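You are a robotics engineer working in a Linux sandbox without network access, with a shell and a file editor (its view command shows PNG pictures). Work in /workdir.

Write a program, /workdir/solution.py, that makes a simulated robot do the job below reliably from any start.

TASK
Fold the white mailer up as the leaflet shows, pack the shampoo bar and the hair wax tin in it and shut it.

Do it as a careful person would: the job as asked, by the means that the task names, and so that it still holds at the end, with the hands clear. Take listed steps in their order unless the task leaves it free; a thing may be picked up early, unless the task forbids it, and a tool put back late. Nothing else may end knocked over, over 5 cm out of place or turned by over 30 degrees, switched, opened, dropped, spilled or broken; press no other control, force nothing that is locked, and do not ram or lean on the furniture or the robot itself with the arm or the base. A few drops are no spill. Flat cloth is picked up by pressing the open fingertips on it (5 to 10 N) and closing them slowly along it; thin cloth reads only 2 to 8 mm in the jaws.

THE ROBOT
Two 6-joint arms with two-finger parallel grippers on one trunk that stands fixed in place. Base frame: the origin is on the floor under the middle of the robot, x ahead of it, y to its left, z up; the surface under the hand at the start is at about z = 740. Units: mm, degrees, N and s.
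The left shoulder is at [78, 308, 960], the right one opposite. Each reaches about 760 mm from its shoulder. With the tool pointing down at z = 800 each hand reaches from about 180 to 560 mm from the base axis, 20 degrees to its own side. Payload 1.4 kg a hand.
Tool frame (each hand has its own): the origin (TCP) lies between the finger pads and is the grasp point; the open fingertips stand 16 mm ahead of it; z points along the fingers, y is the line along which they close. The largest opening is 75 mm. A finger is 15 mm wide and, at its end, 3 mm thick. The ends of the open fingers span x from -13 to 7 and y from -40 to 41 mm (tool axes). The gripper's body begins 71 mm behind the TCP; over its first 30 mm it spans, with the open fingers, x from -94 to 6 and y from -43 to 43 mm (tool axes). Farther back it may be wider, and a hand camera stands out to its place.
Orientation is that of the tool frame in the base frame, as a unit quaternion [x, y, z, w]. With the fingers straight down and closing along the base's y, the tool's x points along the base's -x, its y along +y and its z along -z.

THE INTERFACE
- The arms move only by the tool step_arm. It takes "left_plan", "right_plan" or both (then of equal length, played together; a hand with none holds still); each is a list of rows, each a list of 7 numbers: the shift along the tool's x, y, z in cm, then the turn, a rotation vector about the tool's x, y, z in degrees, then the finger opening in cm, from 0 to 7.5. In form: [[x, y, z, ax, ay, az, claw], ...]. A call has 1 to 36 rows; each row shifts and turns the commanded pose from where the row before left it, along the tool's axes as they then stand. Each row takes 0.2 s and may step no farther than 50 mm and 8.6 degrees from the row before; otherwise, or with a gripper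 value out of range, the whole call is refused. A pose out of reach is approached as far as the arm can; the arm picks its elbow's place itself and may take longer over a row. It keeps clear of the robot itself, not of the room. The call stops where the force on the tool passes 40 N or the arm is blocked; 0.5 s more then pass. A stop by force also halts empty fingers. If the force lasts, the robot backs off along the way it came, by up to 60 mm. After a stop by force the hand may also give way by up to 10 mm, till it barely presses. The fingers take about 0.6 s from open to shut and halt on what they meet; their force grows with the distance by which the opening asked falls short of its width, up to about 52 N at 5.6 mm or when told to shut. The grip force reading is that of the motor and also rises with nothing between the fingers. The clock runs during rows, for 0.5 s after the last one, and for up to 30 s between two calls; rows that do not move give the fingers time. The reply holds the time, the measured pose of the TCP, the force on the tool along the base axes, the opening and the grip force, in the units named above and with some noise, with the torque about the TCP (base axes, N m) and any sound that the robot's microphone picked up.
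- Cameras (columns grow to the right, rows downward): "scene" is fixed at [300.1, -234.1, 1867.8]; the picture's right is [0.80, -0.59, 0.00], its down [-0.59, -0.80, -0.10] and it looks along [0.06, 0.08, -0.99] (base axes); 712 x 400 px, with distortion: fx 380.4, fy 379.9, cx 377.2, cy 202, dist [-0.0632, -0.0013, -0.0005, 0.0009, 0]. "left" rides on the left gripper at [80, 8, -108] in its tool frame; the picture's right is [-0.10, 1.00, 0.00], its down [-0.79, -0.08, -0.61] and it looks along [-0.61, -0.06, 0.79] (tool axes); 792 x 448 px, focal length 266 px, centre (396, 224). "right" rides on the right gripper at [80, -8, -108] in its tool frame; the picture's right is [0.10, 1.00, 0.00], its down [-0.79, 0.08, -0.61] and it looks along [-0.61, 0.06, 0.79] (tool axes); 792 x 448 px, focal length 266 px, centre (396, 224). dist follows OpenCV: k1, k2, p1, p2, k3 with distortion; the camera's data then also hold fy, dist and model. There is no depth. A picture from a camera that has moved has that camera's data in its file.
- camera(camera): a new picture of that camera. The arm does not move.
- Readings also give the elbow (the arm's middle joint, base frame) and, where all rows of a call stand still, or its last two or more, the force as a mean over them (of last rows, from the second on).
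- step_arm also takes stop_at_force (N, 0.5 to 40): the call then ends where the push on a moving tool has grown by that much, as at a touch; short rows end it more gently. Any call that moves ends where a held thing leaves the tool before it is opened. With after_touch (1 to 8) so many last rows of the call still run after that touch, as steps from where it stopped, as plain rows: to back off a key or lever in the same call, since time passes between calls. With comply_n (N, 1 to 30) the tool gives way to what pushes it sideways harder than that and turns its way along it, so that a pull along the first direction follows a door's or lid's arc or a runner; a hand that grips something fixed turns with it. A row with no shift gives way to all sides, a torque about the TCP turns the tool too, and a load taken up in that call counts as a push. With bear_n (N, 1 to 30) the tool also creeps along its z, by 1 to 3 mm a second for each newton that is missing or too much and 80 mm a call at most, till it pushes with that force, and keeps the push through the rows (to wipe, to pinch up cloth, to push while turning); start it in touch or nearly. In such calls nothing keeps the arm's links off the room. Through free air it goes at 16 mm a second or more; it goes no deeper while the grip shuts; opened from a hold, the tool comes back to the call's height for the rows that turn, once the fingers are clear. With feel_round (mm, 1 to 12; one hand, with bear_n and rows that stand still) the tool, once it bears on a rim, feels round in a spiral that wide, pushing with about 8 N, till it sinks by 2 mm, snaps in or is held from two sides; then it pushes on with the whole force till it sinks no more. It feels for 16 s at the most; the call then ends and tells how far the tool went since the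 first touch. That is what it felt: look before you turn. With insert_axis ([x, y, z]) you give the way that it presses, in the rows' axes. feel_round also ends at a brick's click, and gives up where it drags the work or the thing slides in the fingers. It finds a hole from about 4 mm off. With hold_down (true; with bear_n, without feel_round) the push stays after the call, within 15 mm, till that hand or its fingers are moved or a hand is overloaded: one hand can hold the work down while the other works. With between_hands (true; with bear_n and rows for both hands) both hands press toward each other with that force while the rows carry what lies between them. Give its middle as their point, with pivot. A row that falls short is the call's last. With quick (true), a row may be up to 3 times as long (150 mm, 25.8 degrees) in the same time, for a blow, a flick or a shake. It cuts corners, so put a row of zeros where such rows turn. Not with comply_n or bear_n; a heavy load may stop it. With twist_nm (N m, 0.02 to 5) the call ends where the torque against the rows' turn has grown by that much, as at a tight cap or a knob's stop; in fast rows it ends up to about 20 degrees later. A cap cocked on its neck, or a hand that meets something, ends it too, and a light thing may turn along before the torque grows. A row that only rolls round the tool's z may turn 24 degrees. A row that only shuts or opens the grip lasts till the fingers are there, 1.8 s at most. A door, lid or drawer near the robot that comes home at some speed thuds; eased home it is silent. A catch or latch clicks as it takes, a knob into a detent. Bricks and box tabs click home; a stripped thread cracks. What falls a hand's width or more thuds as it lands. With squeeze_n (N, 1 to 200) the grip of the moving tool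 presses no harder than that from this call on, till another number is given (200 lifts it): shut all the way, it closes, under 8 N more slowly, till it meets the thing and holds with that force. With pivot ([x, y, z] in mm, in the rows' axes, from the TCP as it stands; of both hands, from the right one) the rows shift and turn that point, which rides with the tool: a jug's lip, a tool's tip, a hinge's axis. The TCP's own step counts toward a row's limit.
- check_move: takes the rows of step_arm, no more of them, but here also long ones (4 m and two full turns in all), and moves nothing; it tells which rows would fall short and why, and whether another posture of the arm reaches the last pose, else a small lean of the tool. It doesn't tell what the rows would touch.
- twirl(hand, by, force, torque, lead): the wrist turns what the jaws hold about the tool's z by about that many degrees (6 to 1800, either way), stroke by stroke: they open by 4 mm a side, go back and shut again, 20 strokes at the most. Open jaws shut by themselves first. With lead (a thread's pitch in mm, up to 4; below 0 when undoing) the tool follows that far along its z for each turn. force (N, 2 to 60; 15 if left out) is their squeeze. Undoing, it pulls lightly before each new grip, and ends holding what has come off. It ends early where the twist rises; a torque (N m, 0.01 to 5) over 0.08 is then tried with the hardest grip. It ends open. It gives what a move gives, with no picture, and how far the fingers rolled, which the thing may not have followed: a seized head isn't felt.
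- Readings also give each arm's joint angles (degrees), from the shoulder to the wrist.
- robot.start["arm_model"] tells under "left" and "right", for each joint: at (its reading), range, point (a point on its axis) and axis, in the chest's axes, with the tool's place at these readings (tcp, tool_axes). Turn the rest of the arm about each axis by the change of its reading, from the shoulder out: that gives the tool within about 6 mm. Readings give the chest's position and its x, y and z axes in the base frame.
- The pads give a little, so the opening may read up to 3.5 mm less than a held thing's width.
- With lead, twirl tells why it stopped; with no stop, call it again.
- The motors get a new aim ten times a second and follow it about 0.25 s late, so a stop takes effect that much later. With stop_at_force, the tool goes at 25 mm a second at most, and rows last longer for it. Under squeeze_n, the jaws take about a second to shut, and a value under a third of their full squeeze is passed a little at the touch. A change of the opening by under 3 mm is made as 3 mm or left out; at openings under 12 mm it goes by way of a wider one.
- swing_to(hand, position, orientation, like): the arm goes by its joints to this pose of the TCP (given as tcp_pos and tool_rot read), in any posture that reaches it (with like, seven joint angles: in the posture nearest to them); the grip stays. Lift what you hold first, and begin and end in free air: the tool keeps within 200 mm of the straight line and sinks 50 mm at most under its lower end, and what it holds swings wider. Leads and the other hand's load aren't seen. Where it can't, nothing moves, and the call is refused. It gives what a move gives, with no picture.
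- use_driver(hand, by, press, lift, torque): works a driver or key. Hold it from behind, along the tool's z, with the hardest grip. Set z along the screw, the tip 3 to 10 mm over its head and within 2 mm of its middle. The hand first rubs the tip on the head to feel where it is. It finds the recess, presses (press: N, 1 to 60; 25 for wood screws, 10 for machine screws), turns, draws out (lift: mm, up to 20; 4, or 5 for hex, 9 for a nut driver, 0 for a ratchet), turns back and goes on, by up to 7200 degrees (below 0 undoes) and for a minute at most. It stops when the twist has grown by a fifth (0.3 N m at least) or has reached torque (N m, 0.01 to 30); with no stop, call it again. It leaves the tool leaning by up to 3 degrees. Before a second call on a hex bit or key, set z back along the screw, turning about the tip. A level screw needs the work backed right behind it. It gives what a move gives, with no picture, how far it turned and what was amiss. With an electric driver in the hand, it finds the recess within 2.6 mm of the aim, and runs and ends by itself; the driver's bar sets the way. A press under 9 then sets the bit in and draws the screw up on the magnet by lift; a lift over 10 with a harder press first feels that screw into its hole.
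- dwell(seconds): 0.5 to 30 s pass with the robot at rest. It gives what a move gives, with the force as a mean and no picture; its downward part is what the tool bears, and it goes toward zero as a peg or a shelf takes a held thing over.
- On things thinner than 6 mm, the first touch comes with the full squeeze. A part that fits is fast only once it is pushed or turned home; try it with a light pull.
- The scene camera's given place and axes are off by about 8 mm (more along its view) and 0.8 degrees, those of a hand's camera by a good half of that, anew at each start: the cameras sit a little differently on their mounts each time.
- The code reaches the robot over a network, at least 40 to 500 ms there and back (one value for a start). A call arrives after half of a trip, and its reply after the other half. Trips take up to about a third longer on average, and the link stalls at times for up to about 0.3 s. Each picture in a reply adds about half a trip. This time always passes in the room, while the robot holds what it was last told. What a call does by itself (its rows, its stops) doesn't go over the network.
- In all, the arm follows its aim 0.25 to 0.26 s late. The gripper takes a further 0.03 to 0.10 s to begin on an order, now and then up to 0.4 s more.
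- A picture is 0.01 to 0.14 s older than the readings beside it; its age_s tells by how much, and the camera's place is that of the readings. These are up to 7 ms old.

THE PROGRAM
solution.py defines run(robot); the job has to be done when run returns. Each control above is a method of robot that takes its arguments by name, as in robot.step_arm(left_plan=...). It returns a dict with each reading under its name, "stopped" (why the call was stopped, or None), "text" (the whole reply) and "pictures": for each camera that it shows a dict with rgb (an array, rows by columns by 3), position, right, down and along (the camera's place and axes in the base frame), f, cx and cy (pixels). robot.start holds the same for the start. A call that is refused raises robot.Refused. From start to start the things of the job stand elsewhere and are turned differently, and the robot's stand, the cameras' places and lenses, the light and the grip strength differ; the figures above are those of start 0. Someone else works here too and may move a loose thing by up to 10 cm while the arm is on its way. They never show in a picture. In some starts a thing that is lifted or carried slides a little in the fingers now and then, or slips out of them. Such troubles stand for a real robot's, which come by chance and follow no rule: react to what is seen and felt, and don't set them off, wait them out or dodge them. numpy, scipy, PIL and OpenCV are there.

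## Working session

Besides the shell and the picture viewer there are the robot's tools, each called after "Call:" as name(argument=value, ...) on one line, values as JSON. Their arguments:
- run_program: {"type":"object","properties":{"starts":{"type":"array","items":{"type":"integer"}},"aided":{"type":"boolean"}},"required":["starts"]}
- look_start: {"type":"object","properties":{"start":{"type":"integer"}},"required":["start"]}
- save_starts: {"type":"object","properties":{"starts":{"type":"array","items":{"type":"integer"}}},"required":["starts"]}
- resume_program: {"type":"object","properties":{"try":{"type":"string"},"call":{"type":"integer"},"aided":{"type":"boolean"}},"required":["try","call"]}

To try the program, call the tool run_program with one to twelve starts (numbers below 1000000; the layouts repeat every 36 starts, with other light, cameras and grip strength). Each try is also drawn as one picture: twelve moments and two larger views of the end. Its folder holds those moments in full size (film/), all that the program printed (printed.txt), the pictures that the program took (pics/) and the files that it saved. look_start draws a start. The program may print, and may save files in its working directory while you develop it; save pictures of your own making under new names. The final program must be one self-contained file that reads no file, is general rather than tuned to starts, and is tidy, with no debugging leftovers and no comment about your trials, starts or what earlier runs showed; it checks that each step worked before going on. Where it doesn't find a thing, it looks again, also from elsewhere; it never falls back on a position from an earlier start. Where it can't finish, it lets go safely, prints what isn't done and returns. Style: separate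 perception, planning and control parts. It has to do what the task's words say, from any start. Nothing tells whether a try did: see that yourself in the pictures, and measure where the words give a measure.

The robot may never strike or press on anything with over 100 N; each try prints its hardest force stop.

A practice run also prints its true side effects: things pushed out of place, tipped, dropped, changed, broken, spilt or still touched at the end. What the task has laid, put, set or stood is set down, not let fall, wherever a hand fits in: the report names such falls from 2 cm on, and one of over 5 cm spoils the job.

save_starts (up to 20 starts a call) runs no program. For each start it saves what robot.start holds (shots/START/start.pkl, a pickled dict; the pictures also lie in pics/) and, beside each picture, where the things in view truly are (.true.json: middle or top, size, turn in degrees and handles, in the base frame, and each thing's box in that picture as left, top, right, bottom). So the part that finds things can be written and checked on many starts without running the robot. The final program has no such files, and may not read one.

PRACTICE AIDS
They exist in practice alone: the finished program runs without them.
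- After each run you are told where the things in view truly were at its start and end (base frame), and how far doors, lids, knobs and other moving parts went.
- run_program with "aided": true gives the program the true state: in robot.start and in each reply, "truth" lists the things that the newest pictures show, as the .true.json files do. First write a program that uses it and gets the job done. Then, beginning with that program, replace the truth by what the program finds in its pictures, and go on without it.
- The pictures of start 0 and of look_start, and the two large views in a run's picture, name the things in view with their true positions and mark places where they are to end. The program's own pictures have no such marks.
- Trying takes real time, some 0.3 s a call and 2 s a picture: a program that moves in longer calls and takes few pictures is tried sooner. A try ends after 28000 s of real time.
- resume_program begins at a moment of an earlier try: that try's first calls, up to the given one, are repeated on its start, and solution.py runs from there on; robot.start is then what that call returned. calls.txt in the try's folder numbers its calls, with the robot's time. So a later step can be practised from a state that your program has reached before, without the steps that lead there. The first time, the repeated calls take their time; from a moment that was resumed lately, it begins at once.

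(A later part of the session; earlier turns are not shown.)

```bash
cd /workdir && cat dev/b_percept.py
```

```text
# ---------------------------------------------------------------- perception

def ramp(value, none, full):
    """Goes from 0 to 1 between two values."""
    return np.clip((value - none) / (full - none), 0, 1)


class View:
    """One picture, with its lens and the arms' readings at that time. Colours are kept as logarithms."""

    def __init__(self, name, picture, readings):
        self.name, self.readings = name, readings
        self.nominal = hom(frame(picture['along'], picture['right']), picture['position'])
        self.f = np.array([picture['f'], picture.get('fy', picture['f'])], float)
        self.c = np.array([picture['cx'], picture['cy']], float) - 0.5
        self.dist = picture.get('dist')
        self.rgb = cv2.GaussianBlur(np.asarray(picture['rgb'], np.float32), (0, 0), 0.7)
        red, green, blue = np.log(self.rgb + 4).transpose(2, 0, 1)
        self.shade, self.cool, self.green = (green + blue) / 2, blue - red, green - (red + blue) / 2

    def wood_tint(self):
        """The tint of the table, which is the warmest of the large things in view."""
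        wood = np.abs(self.cool - np.percentile(self.cool, 8) - 0.03) < 0.07
        return np.median(self.cool[wood]), np.median(self.green[wood])

    def balance(self, tint):
        """Counts the colours from those of the table."""
        self.cool, self.green = self.cool - tint[0], self.green - tint[1]
        wood = np.abs(self.cool) < 0.08
        self.shade = self.shade - (np.median(self.shade[wood]) if wood.mean() > 0.05 else np.median(self.shade) - 0.1)

    def pixels(self, points):
        """Pixels of points that are given in the camera's frame."""
        xy = points[..., :2] / np.maximum(points[..., 2:], 1.0)
        if self.dist is not None:
            k1, k2, p1, p2, k3 = self.dist
            x, y = xy[..., 0], xy[..., 1]
            r2 = np.minimum(x * x + y * y, 2.5)
            s = 1 + r2 * (k1 + r2 * (k2 + r2 * k3))
            xy = np.stack([x * s + 2 * p1 * x * y + p2 * (r2 + 2 * x * x),
                           y * s + p1 * (r2 + 2 * y * y) + 2 * p2 * x * y], -1)
        return xy * self.f + self.c

    def within(self, uv, margin=3):
        h, w = self.shade.shape
        u, v = uv[..., 0], uv[..., 1]
        return (u > margin) & (u < w - 1 - margin) & (v > margin) & (v < h - 1 - margin)

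    @staticmethod
    def sample(image, uv):
        grid = np.clip(uv, -1e4, 1e4).astype(np.float32).reshape(-1, uv.shape[-2], 2)
        values = cv2.remap(image, grid[..., 0], grid[..., 1], cv2.INTER_LINEAR, borderMode=cv2.BORDER_REPLICATE)
        return values.reshape(uv.shape[:-1] + image.shape[2:])


def find_fingertip(view, uv, up):
    """Pixel of the end of a dark finger that points along 'up' and is expected at uv, or None."""
    side = np.array([-up[1], up[0]])
    a, b = np.arange(-40, 28, 0.25), np.arange(-30, 30.1, 0.25)
    grey = view.sample(view.rgb.max(2), uv + a[:, None, None] * up + b[None, :, None] * side)
    dark = np.percentile(grey[a < -26], 8)
    if np.percentile(grey[a > 14], 10) < 1.6 * dark + 10:
        return None
    labels = cv2.connectedComponents((grey < (dark + np.percentile(grey[a > 0], 35)) / 2).astype(np.uint8))[1]
    root = labels[np.searchsorted(a, -30)]
    if not root.any():
        return None
    finger = labels == np.bincount(root[root > 0]).argmax()
    width = finger.sum(1) * 0.25
    end = np.nonzero(width > 1.5)[0].max()
    if a[end] > 24 or end < 40 or width[end - 16] > 14:
        return None
    last = finger[end - 10:end - 2]
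    return uv + a[end] * up + (last * b).sum() / last.sum() * side


def edge_samples(step=5.0):
    """Points along the panels' borders: place, outward direction, panel, and the panel across a crease or -1."""
    rows = []
    for name, (parent, _, _, outline) in PANELS.items():
        corners = np.array(outline, float)
        joined = [m for m in NAMES if m == parent or PANELS[m][0] == name]
        for a, b in zip(corners, np.roll(corners, -1, 0)):
            d = unit(b - a)
            out = np.array([d[1], -d[0]])
            n = max(1, round(np.linalg.norm(b - a) / step))
            for u in (np.arange(n) + 0.5) / n:
                p = a + u * (b - a)
                across = [NAMES.index(m) for m in joined if inside(PANELS[m][3], p + 0.5 * out)]
                rows.append([*p, 0, *out, 0, NAMES.index(name), across[0] if across else -1])
    rows = np.array(rows)
    return rows[:, :3], rows[:, 3:6], rows[:, 6].astype(int), rows[:, 7].astype(int)


EDGE_AT, EDGE_OUT, EDGE_PANEL, EDGE_ACROSS = edge_samples()
MOVES_WITH = np.array([[m in carried_by(f) for f in FOLDS] for m in NAMES])


def first_panel(poses, eye, points, skip):
    """For rays from the eye through the points: where each first meets a panel (1 at the point), else inf."""
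    nearest = np.full(len(points), np.inf)
    for i, name in enumerate(NAMES):
        back = inv(poses[i])
        e, d = apply(back, eye), (points - eye) @ back[:3, :3].T
        t = (np.copysign(CARD / 2, e[2]) - e[2]) / np.where(np.abs(d[:, 2]) < 1e-9, 1e-9, d[:, 2])
        hit = (t > 0) & (skip != i) & inside(PANELS[name][3], e[:2] + t[:, None] * d[:, :2])
        nearest = np.where(hit, np.minimum(nearest, t), nearest)
    return nearest


class Outline:
    """The mailer's edges as a camera should see them."""

    def __init__(self, view, camera, box, angles, hidden):
        local = panel_poses(angles)
        self.poses = poses = np.array([box @ local[n] for n in NAMES])
        eye = camera[:3, 3]
        R, t = poses[EDGE_PANEL, :3, :3], poses[EDGE_PANEL, :3, 3]
        height = ((eye - poses[:, :3, 3]) * poses[:, :3, 2]).sum(1)
        face = np.sign(height)
        normal = R[:, :, 2] * face[EDGE_PANEL, None]
        world = np.einsum('nij,nj->ni', R, EDGE_AT) + t + normal * CARD / 2
        out = np.einsum('nij,nj->ni', R, EDGE_OUT)
        ray = world - eye
        distance = np.linalg.norm(ray, axis=1)
        ray /= distance[:, None]
        to_camera = inv(camera)
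        seen_at = apply(to_camera, world)
        uv = view.pixels(seen_at)
        tangent = view.pixels(apply(to_camera, world + 0.5 * np.cross(normal, out))) - uv
        n = tangent[:, ::-1] * [1, -1] / (np.linalg.norm(tangent, axis=1, keepdims=True) + 1e-9)
        spread = ((view.pixels(apply(to_camera, world + 0.5 * out)) - uv) * n).sum(1) * 2
        n *= np.sign(spread)[:, None]
        cut = EDGE_ACROSS < 0
        keep = (seen_at[:, 2] > 25) & view.within(uv) & (np.abs(spread) > 0.12) & ((normal * ray).sum(1) < -0.15)
        keep &= cut | (face[EDGE_ACROSS] != face[EDGE_PANEL])
        keep &= view.sample(hidden, uv) > distance
        k = np.nonzero(keep)[0]
        own = EDGE_PANEL[k]
        lean = (3.0 / np.abs(spread[k]))[:, None] * out[k]
        free = first_panel(poses, eye, world[k] - np.minimum(1, 3 / np.linalg.norm(lean, axis=1))[:, None] * lean, own)
        beyond = first_panel(poses, eye, world[k] + 1.5 * lean, own)
        seen = free > 1 - 2.0 / distance[k]
        core = cut[k] & (-(out[k] * ray[k]).sum(1) * CARD * view.f[0] / distance[k] > 1.2)
        clear = np.isinf(beyond)
        level = np.abs(beyond - 1) * distance[k] < 2.0
        use = seen & (clear | ((beyond > 1) & ~level))
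        k = k[use]
        self.index, self.panel = k, EDGE_PANEL[k]
        self.world, self.local, self.uv, self.n = world[k], seen_at[k], uv[k], n[k]
        self.core, self.facing = core[use], normal[k, 2]

    def evidence(self, view, reach):
        """Offsets across the edges (px), and how much each looks like the border of white card."""
        s = np.arange(-reach - 3, reach + 3.1, 0.5)
        line = self.uv[:, None] + s[None, :, None] * self.n[:, None]
        shade, cool = view.sample(view.shade, line), view.sample(view.cool, line)
        darker, warmer = (c[:, 4:-8] - c[:, 8:-4] for c in (shade, cool))
        within = [(c[:, :-12] + c[:, 2:-10]) / 2 for c in (shade, cool)]
        white = np.interp(self.facing, [-0.4, 0.2], [0.0, 0.17])[:, None]
        card = ramp(within[0], -1.25, -0.95) * ramp(within[1], white - 0.09, white) * ramp(within[1], 0.55, 0.42)
        darker = np.where(darker > 0, darker, np.where(self.core[:, None], 0, 0.6 * darker))
        return s[6:-6], card * np.hypot(darker, 1.3 * np.maximum(warmer, 0)) * view.within(line[:, 6:-6], 1)

    def peaks(self, view, reach):
        """As evidence, but only where it is strongest along the line, and from 0 to 1."""
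        s, strength = self.evidence(view, reach)
        peak = np.zeros(strength.shape, bool)
        peak[:, 1:-1] = (strength[:, 1:-1] >= strength[:, :-2]) & (strength[:, 1:-1] > strength[:, 2:])
        return s, strength, peak * ramp(strength, 0.035, 0.2)

    def match(self, view, reach):
        """For each edge point: the offset of the edge in the picture (px), and whether there is one."""
        s, strength, peaks = self.peaks(view, reach)
        score = peaks * np.exp(-0.5 * (s / (0.7 * reach)) ** 2)
        i, k = np.arange(len(score)), np.clip(score.argmax(1), 1, len(s) - 2)
        a, b, c = strength[i, k - 1], strength[i, k], strength[i, k + 1]
        return s[k] + 0.5 * np.clip(0.5 * (a - c) / np.minimum(a - 2 * b + c, -1e-6), -1, 1), peaks[i, k] > 0.1

    def search(self, view, moves, directions, now):
        """The deviation, in units of its spread, that puts most edge points on edges; 'moves' turns it into px."""
        spread = np.linalg.norm(moves, axis=1)
        s, _, peaks = self.peaks(view, int(np.clip(3 * np.percentile(spread, 97), 6, 60)))
        rows, best = np.arange(len(peaks)), now
        for blur in [b for b in (12, 6, 3) if b < 1.5 * np.median(spread)] + [1.5]:
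            gain = cv2.GaussianBlur(cv2.dilate(np.sqrt(peaks).astype(np.float32), np.ones((1, int(blur) * 2 + 1))), (0, 1), blur)
            gain[:, [0, -1]] = 0
            for u in [*directions, *directions]:
                along = moves @ u
                n = int(min(7 * np.abs(along).max() / blur, 60))
                tried = best + np.linspace(-3.5, 3.5, 2 * n + 1)[:, None] * u * (n > 0)
                k = np.clip(np.round(2 * ((tried - now) @ moves.T - s[0])), 0, len(s) - 1).astype(int)
                best = tried[(gain[rows, k].sum(1) - 0.5 * (tried ** 2).sum(1)).argmax()]
        return best


class Fit:
    """For each edge point that should be in view: its panel, and whether it was found."""

    def __init__(self, panels=(), found=()):
        self.panels, self.found = np.array(panels, int), np.array(found, bool)

    def __add__(self, other):
        return Fit(np.r_[self.panels, other.panels], np.r_[self.found, other.found])

    def of(self, panel):
        """The part that tells about one crease."""
        moved = np.isin(self.panels, [NAMES.index(name) for name in carried_by(panel)])
        return Fit(self.panels[moved], self.found[moved])

    def score(self):
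        return self.found.sum() - 1.3 * (~self.found).sum()

    def confirms(self, share):
        return len(self.found) >= 10 and self.found.mean() >= share

    def denies(self, share, points=10):
        return len(self.found) >= points and self.found.mean() < share


class Belief:
    """Joint estimate of the arms' and cameras' errors, the mailer's pose and its crease angles."""
    ARM = np.r_[np.radians([0.5, 0.5, 0.7, 2.5, 2.0, 3.0] + [0.4] * 6 + [0.7] * 4), 8, 8, 3,
                np.radians([0.45] * 3), 3, 3, 6]
    SCENE = np.r_[np.radians([0.8] * 3), 8, 8, 16]
    WANDER = np.r_[np.radians([0.04] * 3 + [0.1] * 3), 0.3, 0.3, 0.3]
    JITTER = np.r_[np.radians([0.15] * 3), 0.6, 0.6, 0.6]
    PART = {'left': slice(0, 25), 'right': slice(25, 50), 'scene': slice(50, 56)}
    BOX, ANGLES = slice(56, 62), slice(62, 62 + len(FOLDS))
    TIP_CORNER = np.array([6.0, 0.8, 15.0])
    locked = ()

    def __init__(self, chains):
        self.chains = chains
        box = np.r_[1, 1, 0.5, 0.001, 0.001, 0.01]
        self.P = np.diag(np.r_[self.ARM, self.ARM, self.SCENE, box, [0.1] * len(FOLDS)] ** 2)
        self.x = np.zeros(len(self.P))
        self.x[self.BOX][2] = TABLE + CARD / 2

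    def tool(self, hand, pose, q, x=None):
        """Where a hand truly is when it reads this pose and these joint angles."""
        e, chain = (self.x if x is None else x)[self.PART[hand]], self.chains[hand]
        T, points, axes = chain.links(q)
        dq = e[:6] + e[6:12] * (q - np.radians([0, 45, 90, 45, 90, 0]))
        dq[1:5] += e[12:16] * np.cross(axes, T[:3, 3] - points)[1:5, 2] / 300
        return hom(t=e[16:19]) @ chain.forward(q + dq) @ inv(T) @ pose

    def reading_for(self, hand, goal, q):
        """The pose that a hand has to read to be truly at the goal, its joint angles, and the shortfall."""
        pose = goal
        for _ in range(3):
            q, short = self.chains[hand].solve(pose, q)
            pose = inv(self.tool(hand, np.eye(4), q)) @ goal
        q, short = self.chains[hand].solve(pose, q)
        return pose, q, short

    def mount(self, name, x):
        e = x[self.PART[name]][-6:]
        return hom(rotv(e[:3]), e[3:])

    def camera(self, view, x=None):
        x = self.x if x is None else x
        if view.name == 'scene':
            return view.nominal @ self.mount('scene', x)
        reading = view.readings[view.name]
        return self.tool(view.name, reading.pose, reading.q, x) @ camera_mount(view.name) @ self.mount(view.name, x)

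    def box(self, x=None):
        b = (self.x if x is None else x)[self.BOX]
        return hom(rotv([b[3], b[4], 0]) @ rotv([0, 0, b[5]]), b[:3])

    def angles(self, x=None):
        return dict(zip(FOLDS, (self.x if x is None else x)[self.ANGLES]))

    def copy(self):
        twin = copy.copy(self)
        twin.x, twin.P = self.x.copy(), self.P.copy()
        return twin

    def frame(self):
        """The mailer's frame, with z counted from the table."""
        x, y, _, _, _, yaw = self.x[self.BOX]
        return level_pose(x, y, np.degrees(yaw))

    def loosen(self, sigma, sigma_yaw, sigma_angles=0.0):
        i = np.r_[self.BOX.start + np.array([0, 1, 5]), self.ANGLES]
        creases = [0 if name in self.locked else sigma_angles for name in FOLDS]
        self.P[i, i] += np.r_[sigma, sigma, np.radians(sigma_yaw), creases] ** 2
        return self

    def move_box(self, pose, sigma, sigma_yaw):
        self.x[self.BOX.start + np.array([0, 1, 5])] = pose[0, 3], pose[1, 3], np.radians(yaw_of(pose))
        return self.loosen(sigma, sigma_yaw)

    def expect(self, sigma, **angles):
        for name, value in angles.items():
            i = self.ANGLES.start + FOLDS.index(name)
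            self.P[i, :] = self.P[:, i] = 0
            self.x[i], self.P[i, i] = value, sigma ** 2
        return self

    def lock(self, *names):
        """Takes these creases to stay at a right angle from now on."""
        self.locked += names
        self.expect(0.3, **dict.fromkeys(names, 89.7))

    def wander(self, hand):
        """Allows for an arm's errors not being quite the same in each posture."""
        i = self.PART[hand].start + np.r_[0:6, 16:19]
        self.P[i, i] += self.WANDER ** 2

    def correct(self, J, residual, sigma):
        gain = self.P @ J.T @ np.linalg.inv(J @ self.P @ J.T + sigma ** 2 * np.eye(len(J)))
        self.x = self.x + gain @ residual
        self.P = self.P - gain @ J @ self.P
        self.P = (self.P + self.P.T) / 2

    def derivative(self, function, part):
        """Numeric derivative of a function of the state, for one part of the state."""
        at = function(self.x)
        J = np.zeros((len(at), len(self.x)))
        for i in range(part.start, part.stop):
            x = self.x.copy()
            x[i] += 1e-4
            J[:, i] = (function(x) - at) / 1e-4
        return at, J

    def see_fingertips(self, view):
        """Ties a hand's camera to its open fingertips; tells whether both were found."""
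        hand = view.name
        tips = np.array([(self.TIP_CORNER + [0, view.readings[hand].opening / 2, 0]) * [1, s, 1] for s in (-1, 1)])

        def project(x, points=tips):
            return view.pixels(apply(inv(camera_mount(hand) @ self.mount(hand, x)), points)).ravel()

        ends, roots = project(self.x).reshape(2, 2), project(self.x, tips - [0, 0, 16]).reshape(2, 2)
        found = [find_fingertip(view, e, unit(e - r)) for e, r in zip(ends, roots)]
        if found[0] is None or found[1] is None:
            return False
        at, J = self.derivative(project, self.PART[hand])
        residual = np.concatenate(found) - at
        if residual @ np.linalg.solve(J @ self.P @ J.T + np.eye(4), residual) > 25:
            return False
        self.correct(J, residual, 0.5)
        return True

    def robot_depth(self, view, camera):
        """For each pixel the distance of the nearest piece of a hand or forearm, with some room round it."""
        depth = np.full(view.shade.shape, 1e6, np.float32)
        pieces = []
        for hand, reading in view.readings.items():
            T = inv(camera) @ self.tool(hand, reading.pose, reading.q)
            hulls = hand_hulls(hand, reading.opening)
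            pieces += [apply(T, h) for h in (hulls[:-2] if hand == view.name else hulls)]
            if hand != view.name:
                joints = apply(inv(camera), self.chains[hand].links(reading.q)[1])
                ball = 45 * np.array([[1, 0, 0], [0, 1, 0], [0.7, 0.7, 0], [0.7, -0.7, 0]])
                ball = np.vstack([ball, -ball])
                pieces += [np.vstack([a + ball, b + ball]) for a, b in zip(joints[1:], joints[2:])]
        for piece in sorted(pieces, key=lambda p: -np.linalg.norm(p, axis=1).min()):
            ahead = piece[piece[:, 2] > 15]
            if len(ahead) > 2:
                hull = cv2.convexHull(np.clip(view.pixels(ahead), -5e3, 5e3).astype(np.int32))
                cv2.fillConvexPoly(depth, hull, float(np.linalg.norm(piece, axis=1).min()))
        return cv2.erode(depth, np.ones((9, 9), np.uint8))

    def edge_jacobians(self, view, camera, edges, x):
        """How the edge points move across their edges with the camera's pose and with the mailer's state."""
        g = np.stack([((view.pixels(edges.local + 0.1 * d) - edges.uv) * edges.n).sum(1) * 10 for d in np.eye(3)], 1)
        by_camera = -np.hstack([np.cross(edges.local, g), g])
        g = g @ camera[:3, :3].T
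        by_state = np.zeros((len(g), len(x)))
        by_state[:, self.BOX] = np.hstack([g, np.cross(edges.world - x[self.BOX][:3], g)])
        for j, name in enumerate(FOLDS):
            _, point, out, _ = PANELS[name]
            T = edges.poses[j + 1]
            swing = np.cross(T[:3, :3] @ [out[1], -out[0], 0], edges.world - apply(T, [*point, 0]))
            by_state[:, self.ANGLES.start + j] = np.radians((swing * g).sum(1)) * MOVES_WITH[edges.panel, j]
        return by_camera, by_state

    def see_mailer(self, view, searches=2):
        """Fits the mailer's edges in a picture, and learns from that if enough of them are found."""
        n = len(self.x)
        base = self.camera(view)

        def shift(x):
            D = inv(base) @ self.camera(view, x)
            return np.r_[logr(D[:3, :3]), D[:3, 3]]

        link = self.derivative(shift, self.PART[view.name])[1]
        root = np.diag(np.r_[np.zeros(n), self.JITTER])
        root[:n, :n] = np.linalg.cholesky(self.P)
        loose = np.vstack([root[self.ANGLES], root[self.BOX][[0, 1, 5]]])
        deviation = np.zeros(n + 6)
        for reach in [0] * searches + [4, 3, 3]:
            z = np.r_[self.x, np.zeros(6)] + root @ deviation
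            camera = self.camera(view, z[:n]) @ hom(rotv(z[n:n + 3]), z[n + 3:])
            edges = Outline(view, camera, self.box(z[:n]), self.angles(z[:n]), self.robot_depth(view, camera))
            if len(edges.index) < 12:
                return Fit()
            by_camera, by_state = self.edge_jacobians(view, camera, edges, z[:n])
            moves = np.hstack([by_state + by_camera @ link, by_camera]) @ root
            if not reach:
                directions = [*np.linalg.svd(moves, full_matrices=False)[2][:10], *map(unit, loose)]
                deviation = edges.search(view, moves, directions, deviation)
                continue
            offset, found = edges.match(view, reach)
            step = np.zeros(n + 6)
            for scale in (2.0, 1.4, 1.0, 0.8, 0.7):
                w = found / (1 + ((offset - moves @ step) / scale) ** 2) ** 2
                information = np.eye(n + 6) + (moves * w[:, None]).T @ moves
                step = np.linalg.solve(information, (moves * w[:, None]).T @ offset - deviation)
            deviation = deviation + step
        fit = Fit(edges.panel, found & (np.abs(offset - moves @ step) < 1.5))
        if fit.confirms(0.55):
            self.x = self.x + (root @ deviation)[:n]
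            self.P = (root @ np.linalg.solve(information, root.T))[:n, :n]
            self.P = (self.P + self.P.T) / 2
        return fit

    def see(self, views, searches=2):
        return sum((self.see_mailer(view, searches) for view in views), Fit())

    def take_best(self, views, guesses, enough=2.0):
        """Becomes the guess that fits the views best, or the first that fits well enough."""
        best = None
        for guess in guesses:
            fit = guess.see(views, 3)
            if best is None or fit.score() > best.score():
                best, self.x, self.P = fit, guess.x, guess.P
            if best.confirms(enough):
                break
        return best

    def otherwise_bent(self, panel):
        """Guesses for a crease that is not as it was thought to be."""
        return (self.copy().expect(7, **{panel: angle}) for angle in range(0, 131, 16))

    def elsewhere(self):
        """Guesses for a mailer that is not where it was thought to be, the nearest first."""
        yield self.copy().loosen(10, 4, 3)
        for yaw in (0, 25, -25):
            for x, y in [(0, 0)] + arc(0, 0, 70, 0, 300, 6):
                yield self.copy().move_box(self.frame() @ hom(turn(UP, yaw), [x, y, 0]), 25, 8).loosen(0, 0, 2)
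```

```bash
cd /workdir && cat dev/d_control.py
```

```text
# ---------------------------------------------------------------- control

class Arm:
    """One arm's command, and what has been learnt about how its soft, sticky joints follow it."""
    STIFFNESS = 1000 * np.array([80, 80, 80, 11, 11.5, 10])
    CENTRE = np.array([350.0, 0.0, 800.0])
    FRICTION, SAG = slice(6, 12), slice(12, 18)
    SAG_SIGMA = np.radians(0.15)

    def __init__(self, chain):
        self.chain = chain
        self.x = np.r_[np.zeros(6), np.radians([0.25] * 6), np.zeros(6)]
        self.P = np.diag(np.r_[np.zeros(6), np.radians([0.07] * 6), [self.SAG_SIGMA] * 6] ** 2)
        self.command = self.q = self.way = self.aim = None

    def start_over(self, reading, aim):
        """Takes the place where the hand stands as its command, which is then known only roughly."""
        self.command, self.q, self.way, self.aim = reading.pose, reading.q, np.zeros(6), aim
        self.doubt(reading)

    def doubt(self, reading, shift=0.0):
        """Allows for the command being off by a little of each joint's angle, and by a shift (mm)."""
        spread = np.linalg.inv(self.lever(reading.pose)) @ self.chain.jacobian(reading.q) * np.radians(0.45)
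        self.P[:6, :6] += spread @ spread.T + np.diag([shift] * 3 + [shift / 400] * 3) ** 2

    def lever(self, pose):
        """How a small shift and turn about CENTRE moves a pose."""
        A = np.eye(6)
        A[:3, 3:] = np.cross(np.eye(3), pose[:3, 3] - self.CENTRE).T
        return A

    def command_for(self, pose, q, way, load):
        """What to ask of the joints so that they come to a pose, moving the given way and under a load."""
        lead = way * self.x[self.FRICTION] - self.x[self.SAG] + self.chain.jacobian(q).T @ load / self.STIFFNESS
        return self.chain.forward(q + lead) @ inv(self.chain.forward(q)) @ pose

    def advance(self, aim, command, q, way):
        keep = np.exp(-np.degrees(np.abs(q - self.q).max()) / 40)
        self.x[self.SAG] *= keep
        self.P[self.SAG] *= keep
        self.P[:, self.SAG] *= keep
        self.P[self.SAG, self.SAG] += (1 - keep ** 2) * self.SAG_SIGMA ** 2 * np.eye(6)
        self.aim, self.command, self.q, self.way = aim, command, q, way

    def learn(self, reading, in_the_open=False):
        """Learns from where the free hand has come to rest. Near the work, a large error means that it touches."""
        J = self.chain.jacobian(reading.q)
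        H = np.hstack([self.lever(reading.pose), -J * self.way, J])
        off = np.r_[reading.pose[:3, 3] - self.command[:3, 3], logr(reading.pose[:3, :3] @ self.command[:3, :3].T)]
        residual = off - H @ self.x
        noise = np.radians(0.08 + 0.15 * (1 - np.abs(self.way)))
        S = H @ self.P @ H.T + (J * noise ** 2) @ J.T + np.diag([0.02] * 3 + [1e-6] * 3)
        if residual @ np.linalg.solve(S, residual) > 60:
            if in_the_open:
                self.doubt(reading, np.linalg.norm(residual[:3]) + 400 * np.linalg.norm(residual[3:]))
                self.learn(reading)
            return
        gain = self.P @ H.T @ np.linalg.inv(S)
        self.x += gain @ residual
        self.P -= gain @ H @ self.P
        R = rotv(self.x[3:6])
        self.command = hom(R, self.x[:3] + self.CENTRE - R @ self.CENTRE) @ self.command
        self.x[:6] = 0


class Rig:
    """The arms and cameras, moved and read in true poses."""

    def __init__(self, robot):
        self.robot = robot
        self.chains = {h: Chain(robot.start, h) for h in HANDS}
        self.belief = Belief(self.chains)
        self.arms = {h: Arm(self.chains[h]) for h in HANDS}
        self.clicked, self.tints = False, {}
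        self.take(robot.start)
        for hand in HANDS:
            self.arms[hand].start_over(self.readings[hand], Aim(self.tool(hand), self.readings[hand].opening))

    def take(self, reply):
        self.readings = {h: Reading(reply, h) for h in HANDS}
        self.clicked |= 'heard: click' in reply.get('text', '')

    def tool(self, hand):
        """Where the hand is."""
        return self.belief.tool(hand, self.readings[hand].pose, self.readings[hand].q)

    def aim(self, hand):
        return self.arms[hand].aim

    def look(self, camera):
        view = View(camera, self.robot.camera(camera=camera)['pictures'][camera], self.readings)
        if camera not in self.tints:
            self.tints[camera] = view.wood_tint()
        view.balance(self.tints[camera])
        if camera in HANDS:
            self.belief.wander(camera)
        return view

    def wait(self, seconds):
        self.take(self.robot.dwell(seconds=seconds))

    def next_row(self, hand, last, aim):
        """The row that leads on to an aim, and the state after it: aim, command, joint angles, their way."""
        _, command, q, way = last
        pose, q_new, _ = self.belief.reading_for(hand, aim.pose, q)
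        way = np.clip(way + np.degrees(q_new - q) / 0.1, -1, 1)
        D = inv(command) @ self.arms[hand].command_for(pose, q_new, way, aim.load)
        spin = logr(D[:3, :3])
        spin *= min(1, np.radians(8.5) / (np.linalg.norm(spin) + 1e-12))
        shift = D[:3, 3] * min(1, 49 / (np.linalg.norm(D[:3, 3]) + 1e-12))
        row = [float(v) for v in (*shift / 10, *np.degrees(spin), np.clip(aim.opening, 0, 75) / 10)]
        return row, (aim, command @ hom(rotv(spin), shift), q_new, way)

    def rows(self, paths, step, swing):
        """Cuts paths of equal length into short steps: for each hand a list of rows with the states after them."""
        rows = {h: [(None, (a.aim, a.command, a.q, a.way))] for h, a in self.arms.items() if h in paths}
        for goals in zip(*paths.values()):
            legs = {h: (rows[h][-1][1][0], goal) for h, goal in zip(paths, goals)}
            n = 1
            for begin, goal in legs.values():
                far, turned = apart(begin.pose, goal.pose)
                n = max(n, far / step, turned / swing, np.abs(goal.load - begin.load)[:3].max() / 1.5)
            n = int(np.ceil(n))
            for h, (begin, goal) in legs.items():
                for i in range(n):
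                    rows[h].append(self.next_row(h, rows[h][-1][1], begin.toward(goal, (i + 1) / n)))
        return {h: r[1:] for h, r in rows.items()}

    def send(self, rows, options):
        """One call to the arms; returns the number of rows that ran, why it was stopped, and how far it fell short."""
        try:
            reply = self.robot.step_arm(**{h + '_plan': [row for row, _ in r] for h, r in rows.items()}, **options)
        except self.robot.Refused as refusal:
            raise Trouble(f'a move was refused: {refusal}') from refusal
        self.take(reply)
        stopped = reply['stopped']
        shortfalls = re.findall(r'(left|right) hand out of reach.*?row (\d+).*?short by ([\d.]+) mm', reply['text'])
        ends = [row for _, row, _ in shortfalls] + re.findall(r'row (\d+)', stopped or '')
        done = min(len(next(iter(rows.values()))), *map(int, ends), 36)
        short = {h: float(mm) for h, _, mm in shortfalls}
        for hand, r in rows.items():
            arm, (aim, command, q, way) = self.arms[hand], r[done - 1][1]
            if hand in short:
                before = r[done - 2][1][1] if done > 1 else arm.command
                command = blend(command, before, min(1, short[hand] / (apart(command, before)[0] + 1e-6)))
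                arm.doubt(self.readings[hand], short[hand] / 2)
            arm.advance(aim, command, q, way)
        if stopped:
            for hand, arm in self.arms.items():
                arm.start_over(self.readings[hand], Aim(self.tool(hand), arm.aim.opening))
        return done, stopped, max(short.values(), default=0)

    def play(self, paths, step=20.0, swing=6.0, rest=0, free=False, carrying=False, **options):
        """Takes the hands through lists of aims of equal length. Free hands learn from where they come to rest.
        While a hand holds the work down, the move is taken up again after one stop."""
        rows = self.rows(paths, step, swing)
        if free:
            options['squeeze_n'] = 30
        for r in rows.values():
            r += [([0.0] * 6 + r[-1][0][6:], r[-1][1])] * (rest + free)
        resting = {h: arm.aim for h, arm in self.arms.items() if h not in paths}
        patience = int(any(arm.aim.load.any() for arm in self.arms.values()))
        while len(next(iter(rows.values()))):
            done, stopped, short = self.send({h: r[:36] for h, r in rows.items()}, options)
            if short > 12:
                raise Trouble('a pose was out of reach')
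            patience -= bool(stopped) and 'held thing left' not in stopped
            if stopped and (carrying or patience < 0):
                raise Trouble(stopped)
            if stopped:
                for hand, aim in resting.items():
                    self.move(hand, aim)
            rows = {h: r[done - bool(stopped):] for h, r in rows.items()}
            if stopped or short:
                rows = self.rows({h: [state[0] for _, state in r] for h, r in rows.items()}, step, swing)
        if free:
            for hand in paths:
                self.arms[hand].learn(self.readings[hand], apply(self.tool(hand), TIP)[2] > TABLE + 170)

    def move(self, hand, *aims, **options):
        self.play({hand: aims}, **options)

    def travel(self, **paths):
        """Moves free hands at a good pace."""
        self.play(paths, step=40, swing=8, free=True)

    def place(self, hand, *aims, within=1.0, **options):
        """Moves a free hand, and corrects it till its fingertips are that near (mm) to the last aim."""
        self.move(hand, *aims, free=True, **options)
        for _ in range(3):
            if np.linalg.norm(apply(self.tool(hand), TIP) - apply(aims[-1].pose, TIP)) < within:
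                break
            self.arms[hand].q = self.readings[hand].q
            self.move(hand, aims[-1], free=True)

    def compliance(self, hand):
        """How far (mm) the fingertips give for each newton, as a matrix."""
        J = self.chains[hand].jacobian(self.arms[hand].q)
        J = J[:3] + np.cross(J[3:].T, self.aim(hand).pose[:3, :3] @ TIP).T
        return (J / Arm.STIFFNESS) @ J.T


class Bench:
    """Handling of the mailer, in its own frame."""

    def __init__(self, rig):
        self.rig, self.belief = rig, rig.belief

    def frame(self):
        return self.belief.frame()

    def angle(self, panel):
        return self.belief.angles()[panel]

    def axis(self, direction):
        """The level axis of the mailer that is nearest to a direction of the base frame."""
        local = self.frame()[:3, :3].T @ direction
        return max((X, -X, Y, -Y), key=lambda a: a @ local)

    def aim(self, hand):
        return self.rig.aim(hand).within(inv(self.frame()))

    def tip(self, hand, tip=TIP):
        return apply(inv(self.frame()) @ self.rig.tool(hand), tip)

    def move(self, hand, *aims, **options):
        self.rig.move(hand, *[a.within(self.frame()) for a in aims], **options)

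    def place(self, hand, *aims, **options):
        self.rig.place(hand, *[a.within(self.frame()) for a in aims], **options)

    def park(self, *hands, at=(330, 340, 180)):
        """Takes open hands to their own sides, where their cameras overlook the table."""
        points = {h: np.array(at) * [1, SIDE[h], 1] + TABLE * UP for h in hands}
        self.rig.travel(**{h: [from_above(self.rig.chains[h], points[h], 75, 10, 0, SIDE[h] * 20)] for h in hands})

    def withdraw(self):
        """Takes the load off both hands, opens them a little and brings them away from the work."""
        for hand in HANDS:
            here = Aim(self.rig.tool(hand), self.rig.readings[hand].opening)
            opened = here.opened(min(here.opening + 16, 75))
            away = opened.backed(60)
            high = from_above(self.rig.chains[hand], [*away.pose[:2, 3], TABLE + 245], opened.opening, 12)
            near_work = np.linalg.norm(self.tip(hand)[:2]) < 280
            way_out = [away, away.toward(high, 0.3).shifted(40 * UP), high] if near_work else [opened.shifted(30 * UP)]
            for aim in (here, opened, *way_out):
                with contextlib.suppress(Trouble):
                    self.rig.move(hand, aim, rest=1)
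            for height in (255, 180)[not near_work:]:
                with contextlib.suppress(Trouble):
                    self.park(hand, at=(330, 340, height))

    def glance(self, *cameras, slid=1.5, fingertips=False, **bent):
        """Updates the mailer's pose and creases from new pictures; 'bent' gives the likely angles of fresh folds."""
        views = [self.rig.look(camera) for camera in cameras]
        if fingertips:
            self.belief.see_fingertips(views[0])
        prior = self.belief.loosen(slid, slid / 2, slid / 1.5).expect(6, **bent).copy()
        fit = self.belief.see(views)
        for panel in bent:
            if fit.of(panel).denies(0.55):
                fit = self.belief.take_best(views, prior.otherwise_bent(panel))
                prior.expect(4, **{panel: self.angle(panel)})
        held = any(self.rig.aim(hand).load.any() for hand in HANDS)
        if fit.denies(0.4, 80) if held else fit.denies(0.55):
            views = views if 'scene' in cameras else [self.rig.look('scene'), *views]
            fit = self.belief.take_best(views, prior.elsewhere(), 0.8)
            if not fit.confirms(0.65):
                self.belief.x, self.belief.P = prior.x, prior.P
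                raise Trouble('the mailer does not look as it should')
        return fit

    def choose(self, *shapes):
        """Looks with all cameras, and goes by that of several sets of crease angles which fits best."""
        views = [self.rig.look(camera) for camera in CAMERAS]
        self.belief.take_best(views, [self.belief.copy().loosen(2, 1, 1).expect(6, **shape) for shape in shapes])

    def approach(self, hand, *aims, within=1.0, **options):
        """Brings a hand to where it is to begin, looks from there and sets it right."""
        self.move(hand, *aims, step=30, free=True, **options)
        for _ in range(3):
            before = self.frame() @ aims[-1].pose
            self.glance(hand)
            if apart(before, self.frame() @ aims[-1].pose)[0] < 12:
                return self.place(hand, aims[-1], within=within)
            self.move(hand, self.aim(hand).backed(40), aims[-1].backed(40), aims[-1], free=True)
        raise Trouble('the mailer keeps moving')

    def hold(self, hand, R, point, *via, force=20.0):
        """Presses the shut fingers on the floor panel."""
        touch = tip_at(R, [*point, CARD])
        self.approach(hand, *via, touch.shifted(12 * UP), within=1.5)
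        self.move(hand, touch.pushing(-3 * UP), touch.pushing(-force * UP), step=4)

    def let_go(self, hand, *via):
        eased = self.aim(hand).backed(0)
        self.move(hand, eased, eased.shifted(12 * UP), step=6)
        self.move(hand, *via, free=True)

    def release(self, hand, back=45, up=40):
        """Lets go of a panel that is between the fingers."""
        eased = self.aim(hand).backed(0)
        self.move(hand, eased, eased.opened(30), rest=2)
        self.move(hand, eased.opened(30).backed(back), eased.opened(30).backed(back).shifted(up * UP), free=True)

    def bend(self, hand, stroke, first, peak, moment, first_moment=0.0):
        """Pushes a panel round till the fingertip tells that it is at the peak; returns that angle and the moment."""
        self.move(hand, *stroke.aims(first, peak, first_moment, moment), step=8)
        for _ in range(6):
            angle = stroke.angle_at(self.tip(hand), peak)
            if angle > peak - 1.5 or moment > 15 * stroke.radius:
                break
            push = self.frame()[:3, :3] @ panel_axes(stroke.panel, stroke.state(peak))[1]
            force = 0.8 * np.radians(peak - angle) * stroke.radius / (push @ self.rig.compliance(hand) @ push)
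            moment += np.clip(force, 0.5, 2.5) * stroke.radius
            self.move(hand, stroke.aim(peak, moment))
        return stroke.angle_at(self.tip(hand), peak), moment

    def follow(self, hand, *aims, most=4.0):
        """Goes from aim to aim against something that yields, adding the force that it takes to keep up."""
        R, extra = self.frame()[:3, :3], np.zeros(3)
        for aim in aims:
            for _ in range(3):
                self.move(hand, Aim(aim.pose, aim.opening, aim.load + aim.pushing(extra).load), step=6, rest=1)
                behind = apply(aim.pose, TIP) - self.tip(hand)
                extra = extra + 0.7 * R.T @ np.linalg.solve(self.rig.compliance(hand) + 0.5 * np.eye(3), R @ behind)
                extra *= min(1, most / (np.linalg.norm(extra) + 1e-9))
                if np.linalg.norm(behind[1:]) < 3.5:
                    break

    def drag(self, goal, near_edge, force=6.0):
        """Slides the flat blank some way toward a goal under one fingertip of each hand."""
        rig = self.rig
        frames, tracks = plan_drag(rig.chains, self.frame(), goal, near_edge)
        aims = {h: [from_above(rig.chains[h], point) for point in tracks[h]] for h in HANDS}
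        rig.travel(**{h: [aims[h][0].shifted(70 * UP)] for h in HANDS})
        self.glance(*HANDS, slid=0.3)
        if apart(frames[0], self.frame())[0] > 10:
            return
        rig.play({h: [aims[h][0].shifted(10 * UP)] for h in HANDS}, free=True)
        rig.play({h: [aims[h][0].pushing(-2 * UP), aims[h][0].pushing(-force * UP)] for h in HANDS}, step=4)
        held = [apply(inv(self.frame()) @ rig.tool(h), TIP) for h in HANDS]
        ways = {h: [unit(way) for way in np.gradient(tracks[h], axis=0)] for h in HANDS}
        rig.play({h: [aim.pushing(force * (0.6 * way - UP)) for aim, way in zip(aims[h], ways[h])] for h in HANDS},
                 step=10, swing=4, rest=1)
        tips = [apply(rig.tool(h), TIP) for h in HANDS]
        pose, local = (hom(frame(UP, a - b), (a + b) / 2) for a, b in (tips, held))
        self.belief.move_box(pose @ inv(local), 8, 4)
        here = {h: Aim(rig.tool(h), 0) for h in HANDS}
        rig.play({h: [here[h].shifted(3 * UP), here[h].shifted(20 * UP), here[h].shifted(80 * UP)] for h in HANDS}, free=True)
        self.glance(*CAMERAS)
```

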